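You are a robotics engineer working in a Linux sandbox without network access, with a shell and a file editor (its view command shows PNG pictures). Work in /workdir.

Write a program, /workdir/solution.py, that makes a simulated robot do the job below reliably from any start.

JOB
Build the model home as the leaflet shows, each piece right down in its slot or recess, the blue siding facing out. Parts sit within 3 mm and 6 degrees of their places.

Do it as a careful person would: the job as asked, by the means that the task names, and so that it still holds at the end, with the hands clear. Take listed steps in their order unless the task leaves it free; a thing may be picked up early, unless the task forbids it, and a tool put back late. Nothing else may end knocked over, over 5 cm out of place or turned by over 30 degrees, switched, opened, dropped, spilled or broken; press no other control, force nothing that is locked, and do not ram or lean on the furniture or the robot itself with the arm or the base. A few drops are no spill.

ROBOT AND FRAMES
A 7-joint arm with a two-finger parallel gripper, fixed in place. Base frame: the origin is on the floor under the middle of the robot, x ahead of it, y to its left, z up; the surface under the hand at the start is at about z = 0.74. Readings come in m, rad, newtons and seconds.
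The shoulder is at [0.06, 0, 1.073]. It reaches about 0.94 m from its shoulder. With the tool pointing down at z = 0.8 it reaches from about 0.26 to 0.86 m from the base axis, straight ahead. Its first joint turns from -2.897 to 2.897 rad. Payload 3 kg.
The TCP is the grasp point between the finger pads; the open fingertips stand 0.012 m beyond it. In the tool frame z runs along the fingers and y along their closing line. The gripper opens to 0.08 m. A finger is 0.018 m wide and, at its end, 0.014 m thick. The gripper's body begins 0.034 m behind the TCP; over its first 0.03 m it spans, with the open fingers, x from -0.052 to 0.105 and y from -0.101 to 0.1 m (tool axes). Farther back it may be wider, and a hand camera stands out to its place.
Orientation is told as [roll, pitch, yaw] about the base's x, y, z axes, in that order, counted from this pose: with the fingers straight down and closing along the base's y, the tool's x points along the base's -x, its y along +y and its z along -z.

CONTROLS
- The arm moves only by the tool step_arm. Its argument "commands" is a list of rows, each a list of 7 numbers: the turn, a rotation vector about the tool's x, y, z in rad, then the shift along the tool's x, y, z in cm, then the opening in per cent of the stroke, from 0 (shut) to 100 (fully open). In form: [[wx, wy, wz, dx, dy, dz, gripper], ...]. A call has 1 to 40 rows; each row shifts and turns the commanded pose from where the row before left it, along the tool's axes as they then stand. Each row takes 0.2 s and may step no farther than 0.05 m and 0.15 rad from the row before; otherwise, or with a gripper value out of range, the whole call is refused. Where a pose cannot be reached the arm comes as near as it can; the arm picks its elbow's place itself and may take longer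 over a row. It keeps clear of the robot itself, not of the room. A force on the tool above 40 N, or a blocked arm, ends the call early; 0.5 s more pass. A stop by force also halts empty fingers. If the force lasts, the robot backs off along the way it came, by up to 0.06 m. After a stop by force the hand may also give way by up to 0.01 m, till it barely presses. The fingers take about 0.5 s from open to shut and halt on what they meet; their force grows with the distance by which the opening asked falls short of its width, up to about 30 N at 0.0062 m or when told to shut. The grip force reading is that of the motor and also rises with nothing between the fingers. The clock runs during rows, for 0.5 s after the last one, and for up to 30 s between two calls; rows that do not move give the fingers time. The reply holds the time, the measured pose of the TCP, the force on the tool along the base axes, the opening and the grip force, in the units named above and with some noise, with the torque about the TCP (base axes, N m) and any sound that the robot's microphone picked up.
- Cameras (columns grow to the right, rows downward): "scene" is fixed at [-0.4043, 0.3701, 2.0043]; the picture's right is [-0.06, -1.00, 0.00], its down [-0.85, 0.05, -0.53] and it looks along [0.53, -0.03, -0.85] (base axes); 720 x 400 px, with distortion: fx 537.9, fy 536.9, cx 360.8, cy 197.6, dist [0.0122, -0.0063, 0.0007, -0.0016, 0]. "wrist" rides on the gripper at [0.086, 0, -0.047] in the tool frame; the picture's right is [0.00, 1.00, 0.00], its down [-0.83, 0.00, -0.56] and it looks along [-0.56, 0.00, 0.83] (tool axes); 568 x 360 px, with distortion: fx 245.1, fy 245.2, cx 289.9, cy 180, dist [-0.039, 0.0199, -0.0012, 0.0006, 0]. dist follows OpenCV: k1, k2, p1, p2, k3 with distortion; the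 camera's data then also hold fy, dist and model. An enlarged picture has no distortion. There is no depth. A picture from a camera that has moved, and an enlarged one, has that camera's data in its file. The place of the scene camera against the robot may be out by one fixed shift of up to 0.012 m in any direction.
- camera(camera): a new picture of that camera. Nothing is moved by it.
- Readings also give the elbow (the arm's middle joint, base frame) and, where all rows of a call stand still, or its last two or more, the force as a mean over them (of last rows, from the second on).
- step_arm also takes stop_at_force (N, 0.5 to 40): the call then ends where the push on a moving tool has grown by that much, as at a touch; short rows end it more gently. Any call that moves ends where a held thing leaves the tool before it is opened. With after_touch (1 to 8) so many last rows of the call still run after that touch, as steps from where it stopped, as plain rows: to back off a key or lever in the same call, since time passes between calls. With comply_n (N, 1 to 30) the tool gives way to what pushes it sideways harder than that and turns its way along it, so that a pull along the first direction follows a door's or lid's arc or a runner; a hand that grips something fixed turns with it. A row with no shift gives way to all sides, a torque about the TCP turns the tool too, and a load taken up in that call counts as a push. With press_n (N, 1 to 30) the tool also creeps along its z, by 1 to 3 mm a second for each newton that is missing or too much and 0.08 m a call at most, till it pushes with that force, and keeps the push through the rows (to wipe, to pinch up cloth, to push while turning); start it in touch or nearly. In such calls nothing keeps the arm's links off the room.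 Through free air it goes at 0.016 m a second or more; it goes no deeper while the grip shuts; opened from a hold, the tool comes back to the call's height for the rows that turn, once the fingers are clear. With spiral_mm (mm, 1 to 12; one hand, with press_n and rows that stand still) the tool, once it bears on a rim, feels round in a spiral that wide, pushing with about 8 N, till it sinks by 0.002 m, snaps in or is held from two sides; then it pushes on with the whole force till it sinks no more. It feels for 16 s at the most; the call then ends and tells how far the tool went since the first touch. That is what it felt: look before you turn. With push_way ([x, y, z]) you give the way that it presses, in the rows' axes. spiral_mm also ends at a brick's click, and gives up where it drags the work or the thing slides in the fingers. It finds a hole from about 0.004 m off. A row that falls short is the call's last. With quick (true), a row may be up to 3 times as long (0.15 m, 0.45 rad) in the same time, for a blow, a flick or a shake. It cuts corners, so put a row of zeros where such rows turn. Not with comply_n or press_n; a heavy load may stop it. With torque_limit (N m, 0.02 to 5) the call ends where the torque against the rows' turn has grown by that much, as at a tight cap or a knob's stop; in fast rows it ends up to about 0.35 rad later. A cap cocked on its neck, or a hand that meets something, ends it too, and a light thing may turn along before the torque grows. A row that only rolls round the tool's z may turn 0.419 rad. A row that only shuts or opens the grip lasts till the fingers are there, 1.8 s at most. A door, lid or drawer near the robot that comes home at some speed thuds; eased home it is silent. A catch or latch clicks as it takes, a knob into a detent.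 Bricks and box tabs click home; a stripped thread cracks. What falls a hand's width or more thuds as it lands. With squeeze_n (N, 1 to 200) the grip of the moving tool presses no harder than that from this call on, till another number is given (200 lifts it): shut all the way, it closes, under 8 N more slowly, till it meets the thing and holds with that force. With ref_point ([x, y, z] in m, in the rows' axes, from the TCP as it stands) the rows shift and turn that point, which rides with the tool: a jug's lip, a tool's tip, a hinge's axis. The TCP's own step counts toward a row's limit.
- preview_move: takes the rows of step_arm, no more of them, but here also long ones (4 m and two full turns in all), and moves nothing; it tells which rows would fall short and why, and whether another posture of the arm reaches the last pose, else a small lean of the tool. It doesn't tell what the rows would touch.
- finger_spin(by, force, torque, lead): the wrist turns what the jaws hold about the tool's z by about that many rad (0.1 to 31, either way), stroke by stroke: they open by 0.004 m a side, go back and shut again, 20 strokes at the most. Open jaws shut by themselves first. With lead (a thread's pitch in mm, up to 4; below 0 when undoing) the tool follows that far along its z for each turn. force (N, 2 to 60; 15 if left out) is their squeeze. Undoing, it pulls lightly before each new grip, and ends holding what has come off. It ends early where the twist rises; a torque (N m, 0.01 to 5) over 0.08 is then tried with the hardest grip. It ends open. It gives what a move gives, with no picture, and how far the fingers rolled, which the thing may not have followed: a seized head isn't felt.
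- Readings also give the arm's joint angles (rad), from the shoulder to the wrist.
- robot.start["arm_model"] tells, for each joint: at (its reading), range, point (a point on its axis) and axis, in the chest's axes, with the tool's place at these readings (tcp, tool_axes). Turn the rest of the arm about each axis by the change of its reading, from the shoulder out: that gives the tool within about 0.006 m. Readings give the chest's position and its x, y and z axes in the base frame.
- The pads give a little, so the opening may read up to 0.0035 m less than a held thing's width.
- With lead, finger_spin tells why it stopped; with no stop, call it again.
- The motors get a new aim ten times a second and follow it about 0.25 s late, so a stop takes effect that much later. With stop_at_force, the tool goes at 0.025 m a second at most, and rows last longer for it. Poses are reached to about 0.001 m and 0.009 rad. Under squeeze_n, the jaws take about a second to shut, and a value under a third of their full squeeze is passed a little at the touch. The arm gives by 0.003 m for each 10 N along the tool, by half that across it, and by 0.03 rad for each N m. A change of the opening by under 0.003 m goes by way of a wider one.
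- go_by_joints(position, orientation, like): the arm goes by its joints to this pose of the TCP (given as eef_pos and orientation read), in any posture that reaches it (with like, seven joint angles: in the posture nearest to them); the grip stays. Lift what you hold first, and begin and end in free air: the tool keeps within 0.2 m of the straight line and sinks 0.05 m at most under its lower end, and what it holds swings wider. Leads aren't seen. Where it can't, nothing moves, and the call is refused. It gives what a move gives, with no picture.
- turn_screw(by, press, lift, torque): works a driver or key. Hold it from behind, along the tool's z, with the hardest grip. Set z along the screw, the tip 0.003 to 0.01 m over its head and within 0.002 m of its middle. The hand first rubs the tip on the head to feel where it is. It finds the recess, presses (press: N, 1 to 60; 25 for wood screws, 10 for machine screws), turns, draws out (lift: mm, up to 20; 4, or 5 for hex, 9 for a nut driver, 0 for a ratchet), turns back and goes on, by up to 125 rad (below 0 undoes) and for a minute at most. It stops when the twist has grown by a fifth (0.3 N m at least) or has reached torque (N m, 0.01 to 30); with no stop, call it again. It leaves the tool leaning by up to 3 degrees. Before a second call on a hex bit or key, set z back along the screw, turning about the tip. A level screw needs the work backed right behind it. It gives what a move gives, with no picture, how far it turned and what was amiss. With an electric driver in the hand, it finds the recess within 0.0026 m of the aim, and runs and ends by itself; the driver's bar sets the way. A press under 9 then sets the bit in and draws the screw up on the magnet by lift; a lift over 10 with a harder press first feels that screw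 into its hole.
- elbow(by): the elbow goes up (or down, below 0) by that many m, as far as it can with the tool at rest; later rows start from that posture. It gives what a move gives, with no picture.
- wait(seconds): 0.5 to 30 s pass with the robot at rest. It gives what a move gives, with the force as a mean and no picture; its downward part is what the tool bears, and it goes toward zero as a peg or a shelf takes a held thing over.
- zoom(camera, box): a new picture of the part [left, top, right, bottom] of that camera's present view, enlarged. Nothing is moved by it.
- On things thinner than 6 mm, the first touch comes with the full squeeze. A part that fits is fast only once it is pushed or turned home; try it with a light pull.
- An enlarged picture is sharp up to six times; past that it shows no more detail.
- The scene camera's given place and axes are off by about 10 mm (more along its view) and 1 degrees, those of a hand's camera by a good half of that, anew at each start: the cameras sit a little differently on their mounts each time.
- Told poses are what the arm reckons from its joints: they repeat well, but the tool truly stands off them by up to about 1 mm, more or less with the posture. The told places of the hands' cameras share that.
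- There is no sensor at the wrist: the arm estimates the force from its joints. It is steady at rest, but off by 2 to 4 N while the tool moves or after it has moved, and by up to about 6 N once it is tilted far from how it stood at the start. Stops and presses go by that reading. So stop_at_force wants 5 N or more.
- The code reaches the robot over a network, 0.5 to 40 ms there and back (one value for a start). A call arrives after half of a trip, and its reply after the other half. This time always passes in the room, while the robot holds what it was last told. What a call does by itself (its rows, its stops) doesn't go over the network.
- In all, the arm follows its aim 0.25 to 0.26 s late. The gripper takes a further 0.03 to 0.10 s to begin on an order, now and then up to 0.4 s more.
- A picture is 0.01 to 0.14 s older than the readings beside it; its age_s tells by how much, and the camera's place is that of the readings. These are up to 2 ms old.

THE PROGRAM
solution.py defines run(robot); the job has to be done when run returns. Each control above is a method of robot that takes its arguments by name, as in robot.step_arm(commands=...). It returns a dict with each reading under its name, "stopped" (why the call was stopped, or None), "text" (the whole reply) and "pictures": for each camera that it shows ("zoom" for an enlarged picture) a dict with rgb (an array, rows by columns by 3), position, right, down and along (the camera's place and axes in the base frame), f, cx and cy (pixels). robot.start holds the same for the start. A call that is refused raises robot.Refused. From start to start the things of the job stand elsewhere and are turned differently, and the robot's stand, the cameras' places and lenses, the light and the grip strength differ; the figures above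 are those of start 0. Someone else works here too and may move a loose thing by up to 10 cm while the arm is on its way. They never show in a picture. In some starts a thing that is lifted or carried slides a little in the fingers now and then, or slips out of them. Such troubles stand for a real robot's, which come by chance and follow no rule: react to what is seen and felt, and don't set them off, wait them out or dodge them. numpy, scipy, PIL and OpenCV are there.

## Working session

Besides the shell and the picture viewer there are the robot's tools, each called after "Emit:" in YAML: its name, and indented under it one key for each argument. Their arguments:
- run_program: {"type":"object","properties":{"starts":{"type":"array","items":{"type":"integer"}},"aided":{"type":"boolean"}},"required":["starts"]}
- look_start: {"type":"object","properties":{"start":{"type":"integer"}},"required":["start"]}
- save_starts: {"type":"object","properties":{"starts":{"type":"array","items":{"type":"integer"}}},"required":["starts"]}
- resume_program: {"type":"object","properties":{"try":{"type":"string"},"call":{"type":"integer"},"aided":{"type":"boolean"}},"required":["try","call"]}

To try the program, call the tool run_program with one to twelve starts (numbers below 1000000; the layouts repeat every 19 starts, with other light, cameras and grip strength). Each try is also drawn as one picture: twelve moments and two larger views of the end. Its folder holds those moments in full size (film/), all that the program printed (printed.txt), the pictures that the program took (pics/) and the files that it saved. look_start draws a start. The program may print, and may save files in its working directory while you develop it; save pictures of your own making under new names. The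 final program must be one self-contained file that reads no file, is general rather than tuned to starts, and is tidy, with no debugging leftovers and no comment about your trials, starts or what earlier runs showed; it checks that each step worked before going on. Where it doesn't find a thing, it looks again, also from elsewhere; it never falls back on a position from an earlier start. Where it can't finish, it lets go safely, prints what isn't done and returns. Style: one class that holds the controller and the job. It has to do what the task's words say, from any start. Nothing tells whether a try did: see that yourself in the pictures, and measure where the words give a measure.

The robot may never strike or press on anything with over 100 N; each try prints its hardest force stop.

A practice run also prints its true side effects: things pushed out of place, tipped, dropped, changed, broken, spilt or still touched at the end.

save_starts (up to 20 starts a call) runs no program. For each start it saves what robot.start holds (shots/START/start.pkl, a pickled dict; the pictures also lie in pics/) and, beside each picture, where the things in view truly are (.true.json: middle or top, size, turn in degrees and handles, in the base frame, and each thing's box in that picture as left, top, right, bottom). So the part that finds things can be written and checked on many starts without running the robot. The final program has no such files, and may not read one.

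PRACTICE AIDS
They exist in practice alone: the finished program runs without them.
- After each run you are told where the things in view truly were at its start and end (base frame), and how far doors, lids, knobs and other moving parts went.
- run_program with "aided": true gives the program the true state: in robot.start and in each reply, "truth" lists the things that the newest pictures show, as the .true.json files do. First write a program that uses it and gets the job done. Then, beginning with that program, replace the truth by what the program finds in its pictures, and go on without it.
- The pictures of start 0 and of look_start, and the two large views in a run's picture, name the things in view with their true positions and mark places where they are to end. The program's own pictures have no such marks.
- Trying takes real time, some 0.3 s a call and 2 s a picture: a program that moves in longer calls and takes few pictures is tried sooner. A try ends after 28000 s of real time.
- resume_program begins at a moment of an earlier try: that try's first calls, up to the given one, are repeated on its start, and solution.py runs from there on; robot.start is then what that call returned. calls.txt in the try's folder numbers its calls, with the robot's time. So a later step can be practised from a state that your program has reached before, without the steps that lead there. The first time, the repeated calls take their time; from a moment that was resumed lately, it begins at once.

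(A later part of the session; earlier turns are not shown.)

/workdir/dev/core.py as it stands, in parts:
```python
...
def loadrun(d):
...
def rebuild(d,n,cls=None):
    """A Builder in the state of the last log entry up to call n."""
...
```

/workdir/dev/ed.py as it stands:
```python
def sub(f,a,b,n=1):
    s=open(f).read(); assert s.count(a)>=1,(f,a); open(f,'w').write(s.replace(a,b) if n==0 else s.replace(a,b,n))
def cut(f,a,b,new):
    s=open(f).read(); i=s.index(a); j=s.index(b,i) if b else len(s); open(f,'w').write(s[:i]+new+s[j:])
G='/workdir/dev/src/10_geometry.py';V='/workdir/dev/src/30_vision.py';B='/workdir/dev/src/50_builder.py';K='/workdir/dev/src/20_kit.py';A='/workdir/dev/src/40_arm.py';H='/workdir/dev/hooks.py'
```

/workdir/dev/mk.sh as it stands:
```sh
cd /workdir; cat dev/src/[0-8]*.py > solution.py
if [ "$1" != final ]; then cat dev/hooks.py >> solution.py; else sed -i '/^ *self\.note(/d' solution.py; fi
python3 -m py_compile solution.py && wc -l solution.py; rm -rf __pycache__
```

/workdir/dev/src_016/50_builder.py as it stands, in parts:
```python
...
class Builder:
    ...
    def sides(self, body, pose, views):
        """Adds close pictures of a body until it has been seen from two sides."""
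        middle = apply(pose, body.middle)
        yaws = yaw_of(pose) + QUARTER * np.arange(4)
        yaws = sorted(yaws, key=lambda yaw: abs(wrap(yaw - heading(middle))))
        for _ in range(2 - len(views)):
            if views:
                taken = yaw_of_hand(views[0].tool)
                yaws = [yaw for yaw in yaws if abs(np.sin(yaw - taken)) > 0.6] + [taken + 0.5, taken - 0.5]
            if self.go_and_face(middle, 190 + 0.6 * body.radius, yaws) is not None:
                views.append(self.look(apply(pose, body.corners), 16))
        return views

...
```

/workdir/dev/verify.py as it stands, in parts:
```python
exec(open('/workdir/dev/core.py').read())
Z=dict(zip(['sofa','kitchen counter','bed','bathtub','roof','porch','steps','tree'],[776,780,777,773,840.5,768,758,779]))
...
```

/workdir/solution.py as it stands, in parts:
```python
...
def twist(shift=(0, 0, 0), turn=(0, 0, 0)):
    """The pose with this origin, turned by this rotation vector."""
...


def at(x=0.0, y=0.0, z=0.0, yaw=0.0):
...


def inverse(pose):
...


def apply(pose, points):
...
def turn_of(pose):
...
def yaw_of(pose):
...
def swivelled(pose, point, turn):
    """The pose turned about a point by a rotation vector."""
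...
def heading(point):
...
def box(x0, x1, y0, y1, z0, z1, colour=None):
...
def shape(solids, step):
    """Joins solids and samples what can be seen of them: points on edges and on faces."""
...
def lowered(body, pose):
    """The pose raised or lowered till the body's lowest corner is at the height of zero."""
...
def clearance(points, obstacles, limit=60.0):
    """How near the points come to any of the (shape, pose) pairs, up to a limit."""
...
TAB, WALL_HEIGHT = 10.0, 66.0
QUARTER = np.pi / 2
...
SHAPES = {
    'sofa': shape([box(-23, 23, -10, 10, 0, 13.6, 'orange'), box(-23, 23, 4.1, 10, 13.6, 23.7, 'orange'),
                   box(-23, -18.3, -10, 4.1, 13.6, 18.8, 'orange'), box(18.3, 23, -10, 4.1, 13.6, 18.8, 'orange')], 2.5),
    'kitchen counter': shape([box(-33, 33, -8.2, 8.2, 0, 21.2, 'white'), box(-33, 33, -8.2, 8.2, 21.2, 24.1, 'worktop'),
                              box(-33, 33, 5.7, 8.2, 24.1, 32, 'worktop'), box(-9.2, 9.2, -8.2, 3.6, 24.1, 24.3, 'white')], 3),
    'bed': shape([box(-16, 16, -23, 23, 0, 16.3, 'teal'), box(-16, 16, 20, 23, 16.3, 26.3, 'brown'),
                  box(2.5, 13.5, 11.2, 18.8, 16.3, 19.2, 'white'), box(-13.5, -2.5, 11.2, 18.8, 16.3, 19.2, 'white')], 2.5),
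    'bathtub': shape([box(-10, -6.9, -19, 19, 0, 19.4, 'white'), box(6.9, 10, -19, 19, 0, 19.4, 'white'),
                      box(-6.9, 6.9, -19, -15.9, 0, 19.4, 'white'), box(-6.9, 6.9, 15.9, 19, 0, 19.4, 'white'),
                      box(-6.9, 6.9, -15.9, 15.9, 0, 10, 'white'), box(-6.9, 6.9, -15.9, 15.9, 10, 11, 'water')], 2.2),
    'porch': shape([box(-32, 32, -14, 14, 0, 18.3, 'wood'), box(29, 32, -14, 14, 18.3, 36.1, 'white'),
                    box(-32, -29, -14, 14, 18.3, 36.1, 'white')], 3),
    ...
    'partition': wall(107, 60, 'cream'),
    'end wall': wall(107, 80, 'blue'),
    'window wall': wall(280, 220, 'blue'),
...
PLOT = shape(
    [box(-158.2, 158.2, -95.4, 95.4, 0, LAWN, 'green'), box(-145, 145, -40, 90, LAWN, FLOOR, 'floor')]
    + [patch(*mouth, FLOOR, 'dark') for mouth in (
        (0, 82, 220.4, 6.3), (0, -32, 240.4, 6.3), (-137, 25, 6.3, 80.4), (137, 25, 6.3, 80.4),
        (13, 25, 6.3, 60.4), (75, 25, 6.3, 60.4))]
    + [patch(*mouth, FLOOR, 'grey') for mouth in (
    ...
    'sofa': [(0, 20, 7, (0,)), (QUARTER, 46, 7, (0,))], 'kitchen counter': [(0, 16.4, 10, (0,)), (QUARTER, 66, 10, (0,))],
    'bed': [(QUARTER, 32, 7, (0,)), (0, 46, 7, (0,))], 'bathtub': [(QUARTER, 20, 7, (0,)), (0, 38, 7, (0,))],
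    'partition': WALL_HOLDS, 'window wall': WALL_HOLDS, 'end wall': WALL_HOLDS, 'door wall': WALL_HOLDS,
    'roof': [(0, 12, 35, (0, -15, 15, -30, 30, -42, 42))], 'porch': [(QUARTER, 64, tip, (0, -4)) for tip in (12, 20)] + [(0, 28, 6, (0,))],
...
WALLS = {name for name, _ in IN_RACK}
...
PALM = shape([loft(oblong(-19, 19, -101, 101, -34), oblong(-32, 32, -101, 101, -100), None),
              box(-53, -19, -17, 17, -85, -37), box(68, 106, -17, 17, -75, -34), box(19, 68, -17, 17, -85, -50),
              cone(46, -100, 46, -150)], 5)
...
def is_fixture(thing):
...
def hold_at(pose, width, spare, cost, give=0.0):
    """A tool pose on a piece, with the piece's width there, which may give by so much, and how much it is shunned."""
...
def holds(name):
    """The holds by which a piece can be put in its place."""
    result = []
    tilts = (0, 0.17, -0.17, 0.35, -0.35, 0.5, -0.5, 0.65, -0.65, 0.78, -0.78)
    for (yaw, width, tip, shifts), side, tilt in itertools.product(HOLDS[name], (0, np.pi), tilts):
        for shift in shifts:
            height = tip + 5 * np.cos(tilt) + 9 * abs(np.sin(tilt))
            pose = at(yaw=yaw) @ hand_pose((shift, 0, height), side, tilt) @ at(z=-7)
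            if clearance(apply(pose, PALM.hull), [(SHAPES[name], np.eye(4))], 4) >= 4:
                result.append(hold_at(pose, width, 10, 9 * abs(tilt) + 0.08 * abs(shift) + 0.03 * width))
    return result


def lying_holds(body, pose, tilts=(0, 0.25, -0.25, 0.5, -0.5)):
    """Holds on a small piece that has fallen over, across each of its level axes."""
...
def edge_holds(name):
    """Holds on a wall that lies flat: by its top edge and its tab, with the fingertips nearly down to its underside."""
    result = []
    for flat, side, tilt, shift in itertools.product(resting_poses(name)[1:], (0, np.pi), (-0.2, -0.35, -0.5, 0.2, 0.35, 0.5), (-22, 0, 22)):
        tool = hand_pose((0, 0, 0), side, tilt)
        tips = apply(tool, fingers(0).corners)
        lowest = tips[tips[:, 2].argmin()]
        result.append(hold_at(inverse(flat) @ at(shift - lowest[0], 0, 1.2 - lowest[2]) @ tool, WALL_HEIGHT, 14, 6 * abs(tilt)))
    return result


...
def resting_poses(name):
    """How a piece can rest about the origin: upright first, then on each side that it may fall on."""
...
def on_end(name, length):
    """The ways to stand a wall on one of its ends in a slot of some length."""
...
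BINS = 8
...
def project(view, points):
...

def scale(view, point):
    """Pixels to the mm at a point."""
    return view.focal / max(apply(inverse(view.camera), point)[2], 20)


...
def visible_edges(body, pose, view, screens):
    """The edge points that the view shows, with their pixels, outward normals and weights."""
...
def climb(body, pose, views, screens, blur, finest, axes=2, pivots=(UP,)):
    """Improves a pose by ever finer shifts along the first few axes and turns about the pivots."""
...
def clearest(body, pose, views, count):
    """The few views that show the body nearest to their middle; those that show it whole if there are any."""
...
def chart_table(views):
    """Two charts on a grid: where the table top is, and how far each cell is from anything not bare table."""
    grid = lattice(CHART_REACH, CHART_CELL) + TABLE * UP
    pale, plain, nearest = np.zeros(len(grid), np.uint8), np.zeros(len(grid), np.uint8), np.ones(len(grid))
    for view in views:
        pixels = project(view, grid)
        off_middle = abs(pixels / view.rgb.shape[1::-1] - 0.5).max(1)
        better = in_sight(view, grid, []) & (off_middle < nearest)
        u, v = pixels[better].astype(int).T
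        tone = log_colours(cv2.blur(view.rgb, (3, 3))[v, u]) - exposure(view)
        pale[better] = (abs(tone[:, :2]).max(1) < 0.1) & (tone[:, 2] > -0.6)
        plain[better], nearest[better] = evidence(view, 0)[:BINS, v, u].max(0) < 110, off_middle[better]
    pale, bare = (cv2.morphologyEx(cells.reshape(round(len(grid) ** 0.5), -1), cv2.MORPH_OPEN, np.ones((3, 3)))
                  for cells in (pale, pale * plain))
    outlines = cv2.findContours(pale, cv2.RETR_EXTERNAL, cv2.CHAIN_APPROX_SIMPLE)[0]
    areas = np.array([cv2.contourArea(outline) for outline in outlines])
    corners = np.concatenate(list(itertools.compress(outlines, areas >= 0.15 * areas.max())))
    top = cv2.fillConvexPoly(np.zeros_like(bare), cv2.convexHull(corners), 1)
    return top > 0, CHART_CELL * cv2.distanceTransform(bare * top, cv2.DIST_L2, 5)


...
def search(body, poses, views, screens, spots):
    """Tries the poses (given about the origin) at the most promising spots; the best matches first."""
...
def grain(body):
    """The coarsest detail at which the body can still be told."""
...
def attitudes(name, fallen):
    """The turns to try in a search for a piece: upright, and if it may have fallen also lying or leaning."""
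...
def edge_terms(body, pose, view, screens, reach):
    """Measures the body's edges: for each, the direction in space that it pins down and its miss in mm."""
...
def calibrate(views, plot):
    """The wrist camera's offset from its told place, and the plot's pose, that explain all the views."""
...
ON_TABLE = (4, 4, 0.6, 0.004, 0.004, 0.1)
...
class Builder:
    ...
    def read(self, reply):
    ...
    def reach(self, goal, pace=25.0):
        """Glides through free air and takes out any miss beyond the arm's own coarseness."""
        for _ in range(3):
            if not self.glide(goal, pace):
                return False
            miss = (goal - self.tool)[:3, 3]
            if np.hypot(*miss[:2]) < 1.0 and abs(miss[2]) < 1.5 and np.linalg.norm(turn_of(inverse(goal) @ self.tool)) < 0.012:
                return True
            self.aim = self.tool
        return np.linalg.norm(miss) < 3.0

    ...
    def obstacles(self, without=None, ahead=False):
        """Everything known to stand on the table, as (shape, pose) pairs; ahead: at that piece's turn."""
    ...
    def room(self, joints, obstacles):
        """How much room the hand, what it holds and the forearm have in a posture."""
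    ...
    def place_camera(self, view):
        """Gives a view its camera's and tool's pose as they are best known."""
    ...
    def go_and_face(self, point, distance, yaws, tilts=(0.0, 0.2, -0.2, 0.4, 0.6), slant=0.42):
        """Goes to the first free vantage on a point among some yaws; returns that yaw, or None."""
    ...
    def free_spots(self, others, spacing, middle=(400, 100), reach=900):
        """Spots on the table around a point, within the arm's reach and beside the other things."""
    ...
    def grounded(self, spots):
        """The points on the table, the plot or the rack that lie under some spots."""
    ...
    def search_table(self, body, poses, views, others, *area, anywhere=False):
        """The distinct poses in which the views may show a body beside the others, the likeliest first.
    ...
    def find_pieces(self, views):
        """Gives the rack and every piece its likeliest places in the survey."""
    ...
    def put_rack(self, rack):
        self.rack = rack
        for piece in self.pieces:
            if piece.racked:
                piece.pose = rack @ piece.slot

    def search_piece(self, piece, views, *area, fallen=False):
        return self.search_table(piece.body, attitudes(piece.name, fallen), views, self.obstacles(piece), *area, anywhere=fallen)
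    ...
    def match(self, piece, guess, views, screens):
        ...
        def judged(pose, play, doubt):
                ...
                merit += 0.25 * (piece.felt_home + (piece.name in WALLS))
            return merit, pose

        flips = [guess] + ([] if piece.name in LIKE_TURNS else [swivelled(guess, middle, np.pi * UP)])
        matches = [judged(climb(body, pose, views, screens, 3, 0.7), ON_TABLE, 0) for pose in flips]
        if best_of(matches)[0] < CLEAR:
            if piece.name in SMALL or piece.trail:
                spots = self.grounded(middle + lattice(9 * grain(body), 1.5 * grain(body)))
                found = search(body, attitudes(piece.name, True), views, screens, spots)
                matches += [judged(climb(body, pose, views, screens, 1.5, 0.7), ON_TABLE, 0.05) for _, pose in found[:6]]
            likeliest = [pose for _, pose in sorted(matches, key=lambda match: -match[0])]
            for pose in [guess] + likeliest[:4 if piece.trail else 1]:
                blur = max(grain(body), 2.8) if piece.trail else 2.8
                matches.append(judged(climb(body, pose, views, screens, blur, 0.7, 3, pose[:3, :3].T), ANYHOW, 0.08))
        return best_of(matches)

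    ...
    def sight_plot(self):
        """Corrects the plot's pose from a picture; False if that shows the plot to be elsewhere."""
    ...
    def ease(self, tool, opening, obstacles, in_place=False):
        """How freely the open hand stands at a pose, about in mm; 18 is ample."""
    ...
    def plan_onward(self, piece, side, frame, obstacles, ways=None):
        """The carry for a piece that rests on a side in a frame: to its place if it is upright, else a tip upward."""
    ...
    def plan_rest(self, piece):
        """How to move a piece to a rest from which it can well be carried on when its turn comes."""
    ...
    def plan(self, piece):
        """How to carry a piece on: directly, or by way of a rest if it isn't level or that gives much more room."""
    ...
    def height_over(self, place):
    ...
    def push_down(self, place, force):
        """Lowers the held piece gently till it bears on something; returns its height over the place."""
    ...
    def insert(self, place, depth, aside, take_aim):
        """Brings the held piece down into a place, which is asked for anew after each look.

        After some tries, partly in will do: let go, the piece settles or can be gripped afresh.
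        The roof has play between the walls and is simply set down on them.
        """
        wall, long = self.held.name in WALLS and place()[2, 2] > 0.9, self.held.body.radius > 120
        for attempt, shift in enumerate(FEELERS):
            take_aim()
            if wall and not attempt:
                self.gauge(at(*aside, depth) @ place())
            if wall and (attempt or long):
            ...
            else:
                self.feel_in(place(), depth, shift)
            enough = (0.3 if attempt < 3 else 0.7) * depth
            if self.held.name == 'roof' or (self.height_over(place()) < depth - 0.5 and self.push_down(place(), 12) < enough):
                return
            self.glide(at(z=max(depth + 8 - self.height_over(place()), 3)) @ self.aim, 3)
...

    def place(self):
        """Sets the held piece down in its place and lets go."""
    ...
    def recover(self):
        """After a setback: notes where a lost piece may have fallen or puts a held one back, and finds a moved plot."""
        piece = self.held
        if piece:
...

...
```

```bash
cd /workdir; for f in dev/src/*.py; do awk -v f=$f 'length>120 && $0 !~ /self\.note\(/ {print substr(f,9,2)":"FNR": "$0}' $f; done
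```

```text
20:28:                    box(-23, -18.3, -10, 4.1, 13.6, 18.8, 'orange'), box(18.3, 23, -10, 4.1, 13.6, 18.8, 'orange')], 2.5),
20:30:                               box(-33, 33, 5.7, 8.2, 24.1, 32, 'worktop'), box(-9.2, 9.2, -8.2, 3.6, 24.1, 24.3, 'white')], 3),
20:32:                   box(2.5, 13.5, 11.2, 18.8, 16.3, 19.2, 'white'), box(-13.5, -2.5, 11.2, 18.8, 16.3, 19.2, 'white')], 2.5),
20:84:     'sofa': [(0, 20, 7, (0,)), (QUARTER, 46, 7, (0,))], 'kitchen counter': [(0, 16.4, 10, (0,)), (QUARTER, 66, 10, (0,))],
20:87:     'roof': [(0, 12, 35, (0, -15, 15, -30, 30, -42, 42))], 'porch': [(QUARTER, 64, tip, (0, -4)) for tip in (12, 20)] + [(0, 28, 6, (0,))],
20:149:         if abs(pose[2, axis]) < 0.5 and tips > ground + 1.5 and clearance(apply(tool, PALM.hull), [(body, pose)], 4) >= 4:
20:158:     for flat, side, tilt, shift in itertools.product(resting_poses(name)[1:], (0, np.pi), (-0.2, -0.35, -0.5, 0.2, 0.35, 0.5), (-22, 0, 22)):
20:162:         result.append(hold_at(inverse(flat) @ at(shift - lowest[0], 0, 1.2 - lowest[2]) @ tool, WALL_HEIGHT, 14, 6 * abs(tilt)))
20:188:     ends = [lowered(SHAPES[name], twist(turn=(0, way * QUARTER, 0)) @ at(z=-(TAB + WALL_HEIGHT) / 2)) for way in (-1, 1)]
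20:189:     return [at(x, yaw=yaw) @ end for x in ((-70, 0, 70) if length > 200 else (0,)) for yaw in (0, np.pi) for end in ends]
30:134:             trials = [swivelled(pose, apply(pose, body.middle), pivot * k * blur / body.radius) for k in (0, -1, 1, -2, 2)]
30:148:     return sorted(whole or seeing, key=lambda view: abs(project(view, middle) / view.rgb.shape[1::-1] - 0.5).max())[:count]
30:153:     colours, counts = np.unique(body.skin_colour[(body.normal[:, 2] > 0.5) & (body.skin_colour >= 0)], return_counts=True)
30:162:             edges, *tints = (cv2.GaussianBlur(m, (0, 0), blur)[v, u] for m in [maps[:BINS].mean(0), *maps[BINS + colours]])
30:250:         lying += [lowered(body, twist(turn=(lean, 0, 0)) @ at(*-body.middle)) for lean in (-1.15, -0.7, -0.3, 0.3, 0.7, 1.15)]
30:307:         points, pins, misses, weights = map(np.concatenate, zip(*(edge_terms(body, now, v, screens, reach) for v in views)))
30:332:     return min(len(visible_edges(body, pose, view, screens).points) / (len(visible_edges(body, pose, view, []).points) + 1)
50:54:         self.pieces = [Record(step=step, name=name, body=SHAPES[name], home=home, aside=aside, slot=None, racked=name in WALLS,
50:79:         commands = [[*turn / count, *way / count @ (self.aim @ twist(turn=turn * k / count))[:3, :3]] for k in range(count)]
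50:95:             if np.hypot(*miss[:2]) < 1.0 and abs(miss[2]) < 1.5 and np.linalg.norm(turn_of(inverse(goal) @ self.tool)) < 0.012:
50:119:         things += [(piece.body, self.plot @ piece.home if piece.placed or (ahead and piece.step < without.step) else piece.pose)
50:253:         spots = self.free_spots([thing for thing in others if not (anywhere and is_fixture(thing))], 1.5 * grain(body), *area)
50:257:             if score > 0.3 and distinct and (anywhere or clearance(apply(pose, body.hull), filter(is_fixture, others)) > -2):
50:280:             mount, plot, used = calibrate([self.place_camera(v) for v in close + clearest(PLOT, guess, views, 2)], guess)
50:329:         return self.search_table(piece.body, attitudes(piece.name, fallen), views, self.obstacles(piece), *area, anywhere=fallen)
50:354:         middle, skin, distance, views = apply(pose, body.middle), apply(pose, body.skin[::5]), 190 + 0.6 * body.radius, []
50:401:                 matches += [judged(climb(body, pose, views, screens, 1.5, 0.7), ON_TABLE, 0.05) for _, pose in found[:6]]
50:454:             if self.go_and_face(middle, 300, heading(middle) + np.array([0, 0.8, -0.8])) is not None and self.sight_plot():
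50:514:                 tools = [pose @ turn @ hold.pose for pose, turn in ((start, like), (end, np.eye(4))) if pose is not None]
50:550:             if len(chosen) < 5 and room[i] > piece.body.radius + 8 and all(np.linalg.norm(spots[i] - c) > 60 for c in chosen):
50:565:                 onward, rest = self.plan_onward(piece, side, frame, then, [last.hold]), frame @ resting_poses(piece.name)[side]
50:588:         ways = [hold for hold in edge_holds(piece.name) if self.ease(piece.pose @ hold.pose, hold.opening, obstacles) > 2.5]
50:591:             if plan.merit + 12 > bar and clearance(apply(rest, piece.body.hull), itertools.filterfalse(is_fixture, obstacles)) > 4:
50:688:         self.grip = twist((off[0, 3], np.median(self.centres or 0), off[2, 3]), turn_of(off) * (0, 1, 0)) @ inverse(hold.pose)
50:769:             if self.held.name == 'roof' or (self.height_over(place()) < depth - 0.5 and self.push_down(place(), 12) < enough):
50:795:         The arm feels depth more finely than the camera sees it, so a piece that was felt to go home may look less exact.
50:834:                 piece.trail = [at(*spot, yaw_of(end)) for spot in self.grounded(np.linspace(end[:3, 3], start[:3, 3], count))]
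```

```bash
cd /workdir; export OMP_NUM_THREADS=1; cat > /tmp/e.py <<'EOF'
exec(open('/workdir/dev/ed.py').read())
cut(K,"    'sofa': shape([box(-23","    'bathtub': shape(","""    'sofa': shape([box(-23, 23, -10, 10, 0, 13.6, 'orange'), box(-23, 23, 4.1, 10, 13.6, 23.7, 'orange'),
                   box(-23, -18.3, -10, 4.1, 13.6, 18.8, 'orange'),
                   box(18.3, 23, -10, 4.1, 13.6, 18.8, 'orange')], 2.5),
    'kitchen counter': shape([box(-33, 33, -8.2, 8.2, 0, 21.2, 'white'), box(-33, 33, -8.2, 8.2, 21.2, 24.1, 'worktop'),
                              box(-33, 33, 5.7, 8.2, 24.1, 32, 'worktop'),
                              box(-9.2, 9.2, -8.2, 3.6, 24.1, 24.3, 'white')], 3),
    'bed': shape([box(-16, 16, -23, 23, 0, 16.3, 'teal'), box(-16, 16, 20, 23, 16.3, 26.3, 'brown'),
                  box(2.5, 13.5, 11.2, 18.8, 16.3, 19.2, 'white'),
                  box(-13.5, -2.5, 11.2, 18.8, 16.3, 19.2, 'white')], 2.5),
""")
sub(K,"box(-6.9, 6.9, -15.9, 15.9, 0, 10, 'white'), box(","box(-6.9, 6.9, -15.9, 15.9, 0, 10, 'white'),\n                      box(")
sub(K,"(QUARTER, 46, 7, (0,))], 'kitchen counter'","(QUARTER, 46, 7, (0,))],\n    'kitchen counter'")
sub(K,"(0, 46, 7, (0,))], 'bathtub'","(0, 46, 7, (0,))],\n    'bathtub'")
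sub(K,"-42, 42))], 'porch'","-42, 42))],\n    'porch'")
sub(K,"""        if abs(pose[2, axis]) < 0.5 and tips > ground + 1.5 and clearance(apply(tool, PALM.hull), [(body, pose)], 4) >= 4:
""","""        free = tips > ground + 1.5 and clearance(apply(tool, PALM.hull), [(body, pose)], 4) >= 4
        if free and abs(pose[2, axis]) < 0.5:
""")
sub(K,"""    result = []
    for flat, side, tilt, shift in itertools.product(resting_poses(name)[1:], (0, np.pi), (-0.2, -0.35, -0.5, 0.2, 0.35, 0.5), (-22, 0, 22)):
""","""    result, tilts = [], (-0.2, -0.35, -0.5, 0.2, 0.35, 0.5)
    for flat, side, tilt, shift in itertools.product(resting_poses(name)[1:], (0, np.pi), tilts, (-22, 0, 22)):
""")
sub(K,"""        result.append(hold_at(inverse(flat) @ at(shift - lowest[0], 0, 1.2 - lowest[2]) @ tool, WALL_HEIGHT, 14, 6 * abs(tilt)))
""","""        pose = inverse(flat) @ at(shift - lowest[0], 0, 1.2 - lowest[2]) @ tool
        result.append(hold_at(pose, WALL_HEIGHT, 14, 6 * abs(tilt)))
""")
sub(K,"by its top edge and its tab, with the fingertips nearly down to its underside.","by its top edge and its tab, the fingertips nearly down to its underside.")
sub(K,"""    ends = [lowered(SHAPES[name], twist(turn=(0, way * QUARTER, 0)) @ at(z=-(TAB + WALL_HEIGHT) / 2)) for way in (-1, 1)]
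    return [at(x, yaw=yaw) @ end for x in ((-70, 0, 70) if length > 200 else (0,)) for yaw in (0, np.pi) for end in ends]
""","""    centred, spots = at(z=-(TAB + WALL_HEIGHT) / 2), (-70, 0, 70) if length > 200 else (0,)
    ends = [lowered(SHAPES[name], twist(turn=(0, way * QUARTER, 0)) @ centred) for way in (-1, 1)]
    return [at(x, yaw=yaw) @ end for x in spots for yaw in (0, np.pi) for end in ends]
""")
sub(V,"""            trials = [swivelled(pose, apply(pose, body.middle), pivot * k * blur / body.radius) for k in (0, -1, 1, -2, 2)]
""","""            middle = apply(pose, body.middle)
            trials = [swivelled(pose, middle, pivot * k * blur / body.radius) for k in (0, -1, 1, -2, 2)]
""")
sub(V,"""    return sorted(whole or seeing, key=lambda view: abs(project(view, middle) / view.rgb.shape[1::-1] - 0.5).max())[:count]
""","""    return sorted(whole or seeing, key=lambda view: off_centre(view, project(view, middle)))[:count]
""")
sub(V,"off_middle = abs(pixels / view.rgb.shape[1::-1] - 0.5).max(1)","off_middle = off_centre(view, pixels)")
sub(V,'''def scale(view, point):''','''def off_centre(view, pixels):
    """How far pixels are from the picture's middle; 0.5 is at its rim."""
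    return abs(pixels / view.rgb.shape[1::-1] - 0.5).max(-1)


def scale(view, point):''')
sub(V,"""    colours, counts = np.unique(body.skin_colour[(body.normal[:, 2] > 0.5) & (body.skin_colour >= 0)], return_counts=True)
""","""    on_top = (body.normal[:, 2] > 0.5) & (body.skin_colour >= 0)
    colours, counts = np.unique(body.skin_colour[on_top], return_counts=True)
""")
sub(V,"""            edges, *tints = (cv2.GaussianBlur(m, (0, 0), blur)[v, u] for m in [maps[:BINS].mean(0), *maps[BINS + colours]])
""","""            edges, *tints = (cv2.GaussianBlur(m, (0, 0), blur)[v, u]
                             for m in [maps[:BINS].mean(0), *maps[BINS + colours]])
""")
sub(V,"@ at(*-body.middle)) for lean in (-1.15","@ at(*-body.middle))\n                  for lean in (-1.15")
sub(V,"""        points, pins, misses, weights = map(np.concatenate, zip(*(edge_terms(body, now, v, screens, reach) for v in views)))
""","""        terms = [edge_terms(body, now, view, screens, reach) for view in views]
        points, pins, misses, weights = map(np.concatenate, zip(*terms))
""")
sub(V,"""screens).points) / (len(visible_edges(body, pose, view, []).points) + 1)
               for view in views)""","""screens).points)
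               / (len(visible_edges(body, pose, view, []).points) + 1) for view in views)""")
sub(B,"""aside=aside, slot=None, racked=name in WALLS,
                              pose=None, refuge=None, guesses=[], trail=[], tried=[], felt_home=False, placed=False)
""","""aside=aside, slot=None,
                              pose=None, refuge=None, guesses=[], trail=[], tried=[],
                              racked=name in WALLS, felt_home=False, placed=False)
""")
sub(B,"[:3, :3]] for k in range(count)]","[:3, :3]]\n                    for k in range(count)]")
sub(B,"""            miss = (goal - self.tool)[:3, 3]
            if np.hypot(*miss[:2]) < 1.0 and abs(miss[2]) < 1.5 and np.linalg.norm(turn_of(inverse(goal) @ self.tool)) < 0.012:
""","""            miss, turn = (goal - self.tool)[:3, 3], turn_of(inverse(goal) @ self.tool)
            if np.hypot(*miss[:2]) < 1.0 and abs(miss[2]) < 1.5 and np.linalg.norm(turn) < 0.012:
""")
sub(B,"""        things += [(piece.body, self.plot @ piece.home if piece.placed or (ahead and piece.step < without.step) else piece.pose)
                   for piece in self.pieces if piece is not without and piece is not self.held]
""","""        for piece in self.pieces:
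            if piece is not without and piece is not self.held:
                built = piece.placed or (ahead and piece.step < without.step)
                things.append((piece.body, self.plot @ piece.home if built else piece.pose))
""")
sub(B,"""        spots = self.free_spots([thing for thing in others if not (anywhere and is_fixture(thing))], 1.5 * grain(body), *area)
        found = []
""","""        beside = [thing for thing in others if not (anywhere and is_fixture(thing))]
        spots, found = self.free_spots(beside, 1.5 * grain(body), *area), []
""")
sub(B,"""            if score > 0.3 and distinct and (anywhere or clearance(apply(pose, body.hull), filter(is_fixture, others)) > -2):
""","""            if score > 0.3 and distinct and clearance(apply(pose, body.hull), filter(is_fixture, beside)) > -2:
""")
sub(B,"""            mount, plot, used = calibrate([self.place_camera(v) for v in close + clearest(PLOT, guess, views, 2)], guess)
""","""            close += clearest(PLOT, guess, views, 2)
            mount, plot, used = calibrate([self.place_camera(view) for view in close], guess)
""")
sub(B,"""        return self.search_table(piece.body, attitudes(piece.name, fallen), views, self.obstacles(piece), *area, anywhere=fallen)
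""","""        poses = attitudes(piece.name, fallen)
        return self.search_table(piece.body, poses, views, self.obstacles(piece), *area, anywhere=fallen)
""")
sub(B,"""        middle, skin, distance, views = apply(pose, body.middle), apply(pose, body.skin[::5]), 190 + 0.6 * body.radius, []
""","""        middle, skin = apply(pose, body.middle), apply(pose, body.skin[::5])
        distance, views = 190 + 0.6 * body.radius, []
""")
sub(B,"""                found = search(body, attitudes(piece.name, True), views, screens, spots)
                matches += [judged(climb(body, pose, views, screens, 1.5, 0.7), ON_TABLE, 0.05) for _, pose in found[:6]]
""","""                for _, pose in search(body, attitudes(piece.name, True), views, screens, spots)[:6]:
                    matches.append(judged(climb(body, pose, views, screens, 1.5, 0.7), ON_TABLE, 0.05))
""")
sub(B,"""            if self.go_and_face(middle, 300, heading(middle) + np.array([0, 0.8, -0.8])) is not None and self.sight_plot():
""","""            yaws = heading(middle) + np.array([0, 0.8, -0.8])
            if self.go_and_face(middle, 300, yaws) is not None and self.sight_plot():
""")
sub(B,"""                tools = [pose @ turn @ hold.pose for pose, turn in ((start, like), (end, np.eye(4))) if pose is not None]
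""","""                tools = [pose @ turn @ hold.pose
                         for pose, turn in ((start, like), (end, np.eye(4))) if pose is not None]
""")
sub(B,"""            if len(chosen) < 5 and room[i] > piece.body.radius + 8 and all(np.linalg.norm(spots[i] - c) > 60 for c in chosen):
""","""            distinct = all(np.linalg.norm(spots[i] - other) > 60 for other in chosen)
            if len(chosen) < 5 and room[i] > piece.body.radius + 8 and distinct:
""")
sub(B,"""                onward, rest = self.plan_onward(piece, side, frame, then, [last.hold]), frame @ resting_poses(piece.name)[side]
""","""                rest = frame @ resting_poses(piece.name)[side]
                onward = self.plan_onward(piece, side, frame, then, [last.hold])
""")
sub(B,"""        ways = [hold for hold in edge_holds(piece.name) if self.ease(piece.pose @ hold.pose, hold.opening, obstacles) > 2.5]
""","""        ways = [hold for hold in edge_holds(piece.name)
                if self.ease(piece.pose @ hold.pose, hold.opening, obstacles) > 2.5]
        others = list(itertools.filterfalse(is_fixture, obstacles))
""")
sub(B,"clearance(apply(rest, piece.body.hull), itertools.filterfalse(is_fixture, obstacles)) > 4:","clearance(apply(rest, piece.body.hull), others) > 4:")
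sub(B,"""        self.grip = twist((off[0, 3], np.median(self.centres or 0), off[2, 3]), turn_of(off) * (0, 1, 0)) @ inverse(hold.pose)
""","""        off[1, 3] = np.median(self.centres or 0)
        self.grip = twist(off[:3, 3], turn_of(off) * (0, 1, 0)) @ inverse(hold.pose)
""")
sub(B,"""            enough = (0.3 if attempt < 3 else 0.7) * depth
            if self.held.name == 'roof' or (self.height_over(place()) < depth - 0.5 and self.push_down(place(), 12) < enough):
""","""            entered, enough = self.height_over(place()) < depth - 0.5, (0.3 if attempt < 3 else 0.7) * depth
            if self.held.name == 'roof' or (entered and self.push_down(place(), 12) < enough):
""")
sub(B,"so a piece that was felt to go home may look less exact.","so a piece felt to go home may look less exact.")
sub(B,"""                piece.trail = [at(*spot, yaw_of(end)) for spot in self.grounded(np.linspace(end[:3, 3], start[:3, 3], count))]
""","""                spots = self.grounded(np.linspace(end[:3, 3], start[:3, 3], count))
                piece.trail = [at(*spot, yaw_of(end)) for spot in spots]
""")
sub(B,"After a setback: notes where a lost piece may have fallen or puts a held one back, and finds a moved plot.","After a setback: marks where a lost piece may have fallen or puts a held one back; finds a moved plot.")
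EOF
python3 /tmp/e.py; sh dev/mk.sh final; python3 dev/names.py;  awk 'length>120' solution.py; cp -r dev/src dev/src_022; cp solution.py dev/final_022.py; cat > /tmp/t6.py <<'EOF'
exec(open('/workdir/dev/core.py').read())
B,e,L=rebuild('021_start156',45);L,V=loadrun('021_start156')
B.find_pieces(V[:10]);print([None if p.pose is None else p.pose[:2,3].round() for p in B.pieces])
for p in B.pieces: print(p.name,round(B.plan(p).merit,1),end='; ')
p=B.pieces[0];print(B.plan_rest(p).merit,len(edge_holds('end wall')),len(on_end('end wall',280)),len(lying_holds(SHAPES['sofa'],at(500,0,740)@resting_poses('sofa')[1])))
EOF
python3 /tmp/t6.py
```

```text
1924 solution.py
undefined set()
unused ['run']
no attr set()
[array([541.,  90.]), array([517., 195.]), array([462., 127.]), array([606., -51.]), array([ 69., 547.]), array([185., 643.]), array([154., 562.]), array([ 42., 579.]), array([158., 675.]), array([181., 530.]), array([677., 206.]), array([626.,  78.]), array([567., 158.]), array([593.,  11.]), array([293., 269.])]
sofa 24.2; kitchen counter 24.1; bed 23.0; bathtub 22.3; partition 24.6; partition 24.7; window wall 24.6; end wall 24.4; end wall 23.7; door wall 23.9; roof 24.5; porch 20.9; steps 22.1; tree 24.5; tree 23.0; 24.28581149238304 72 12 72
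```

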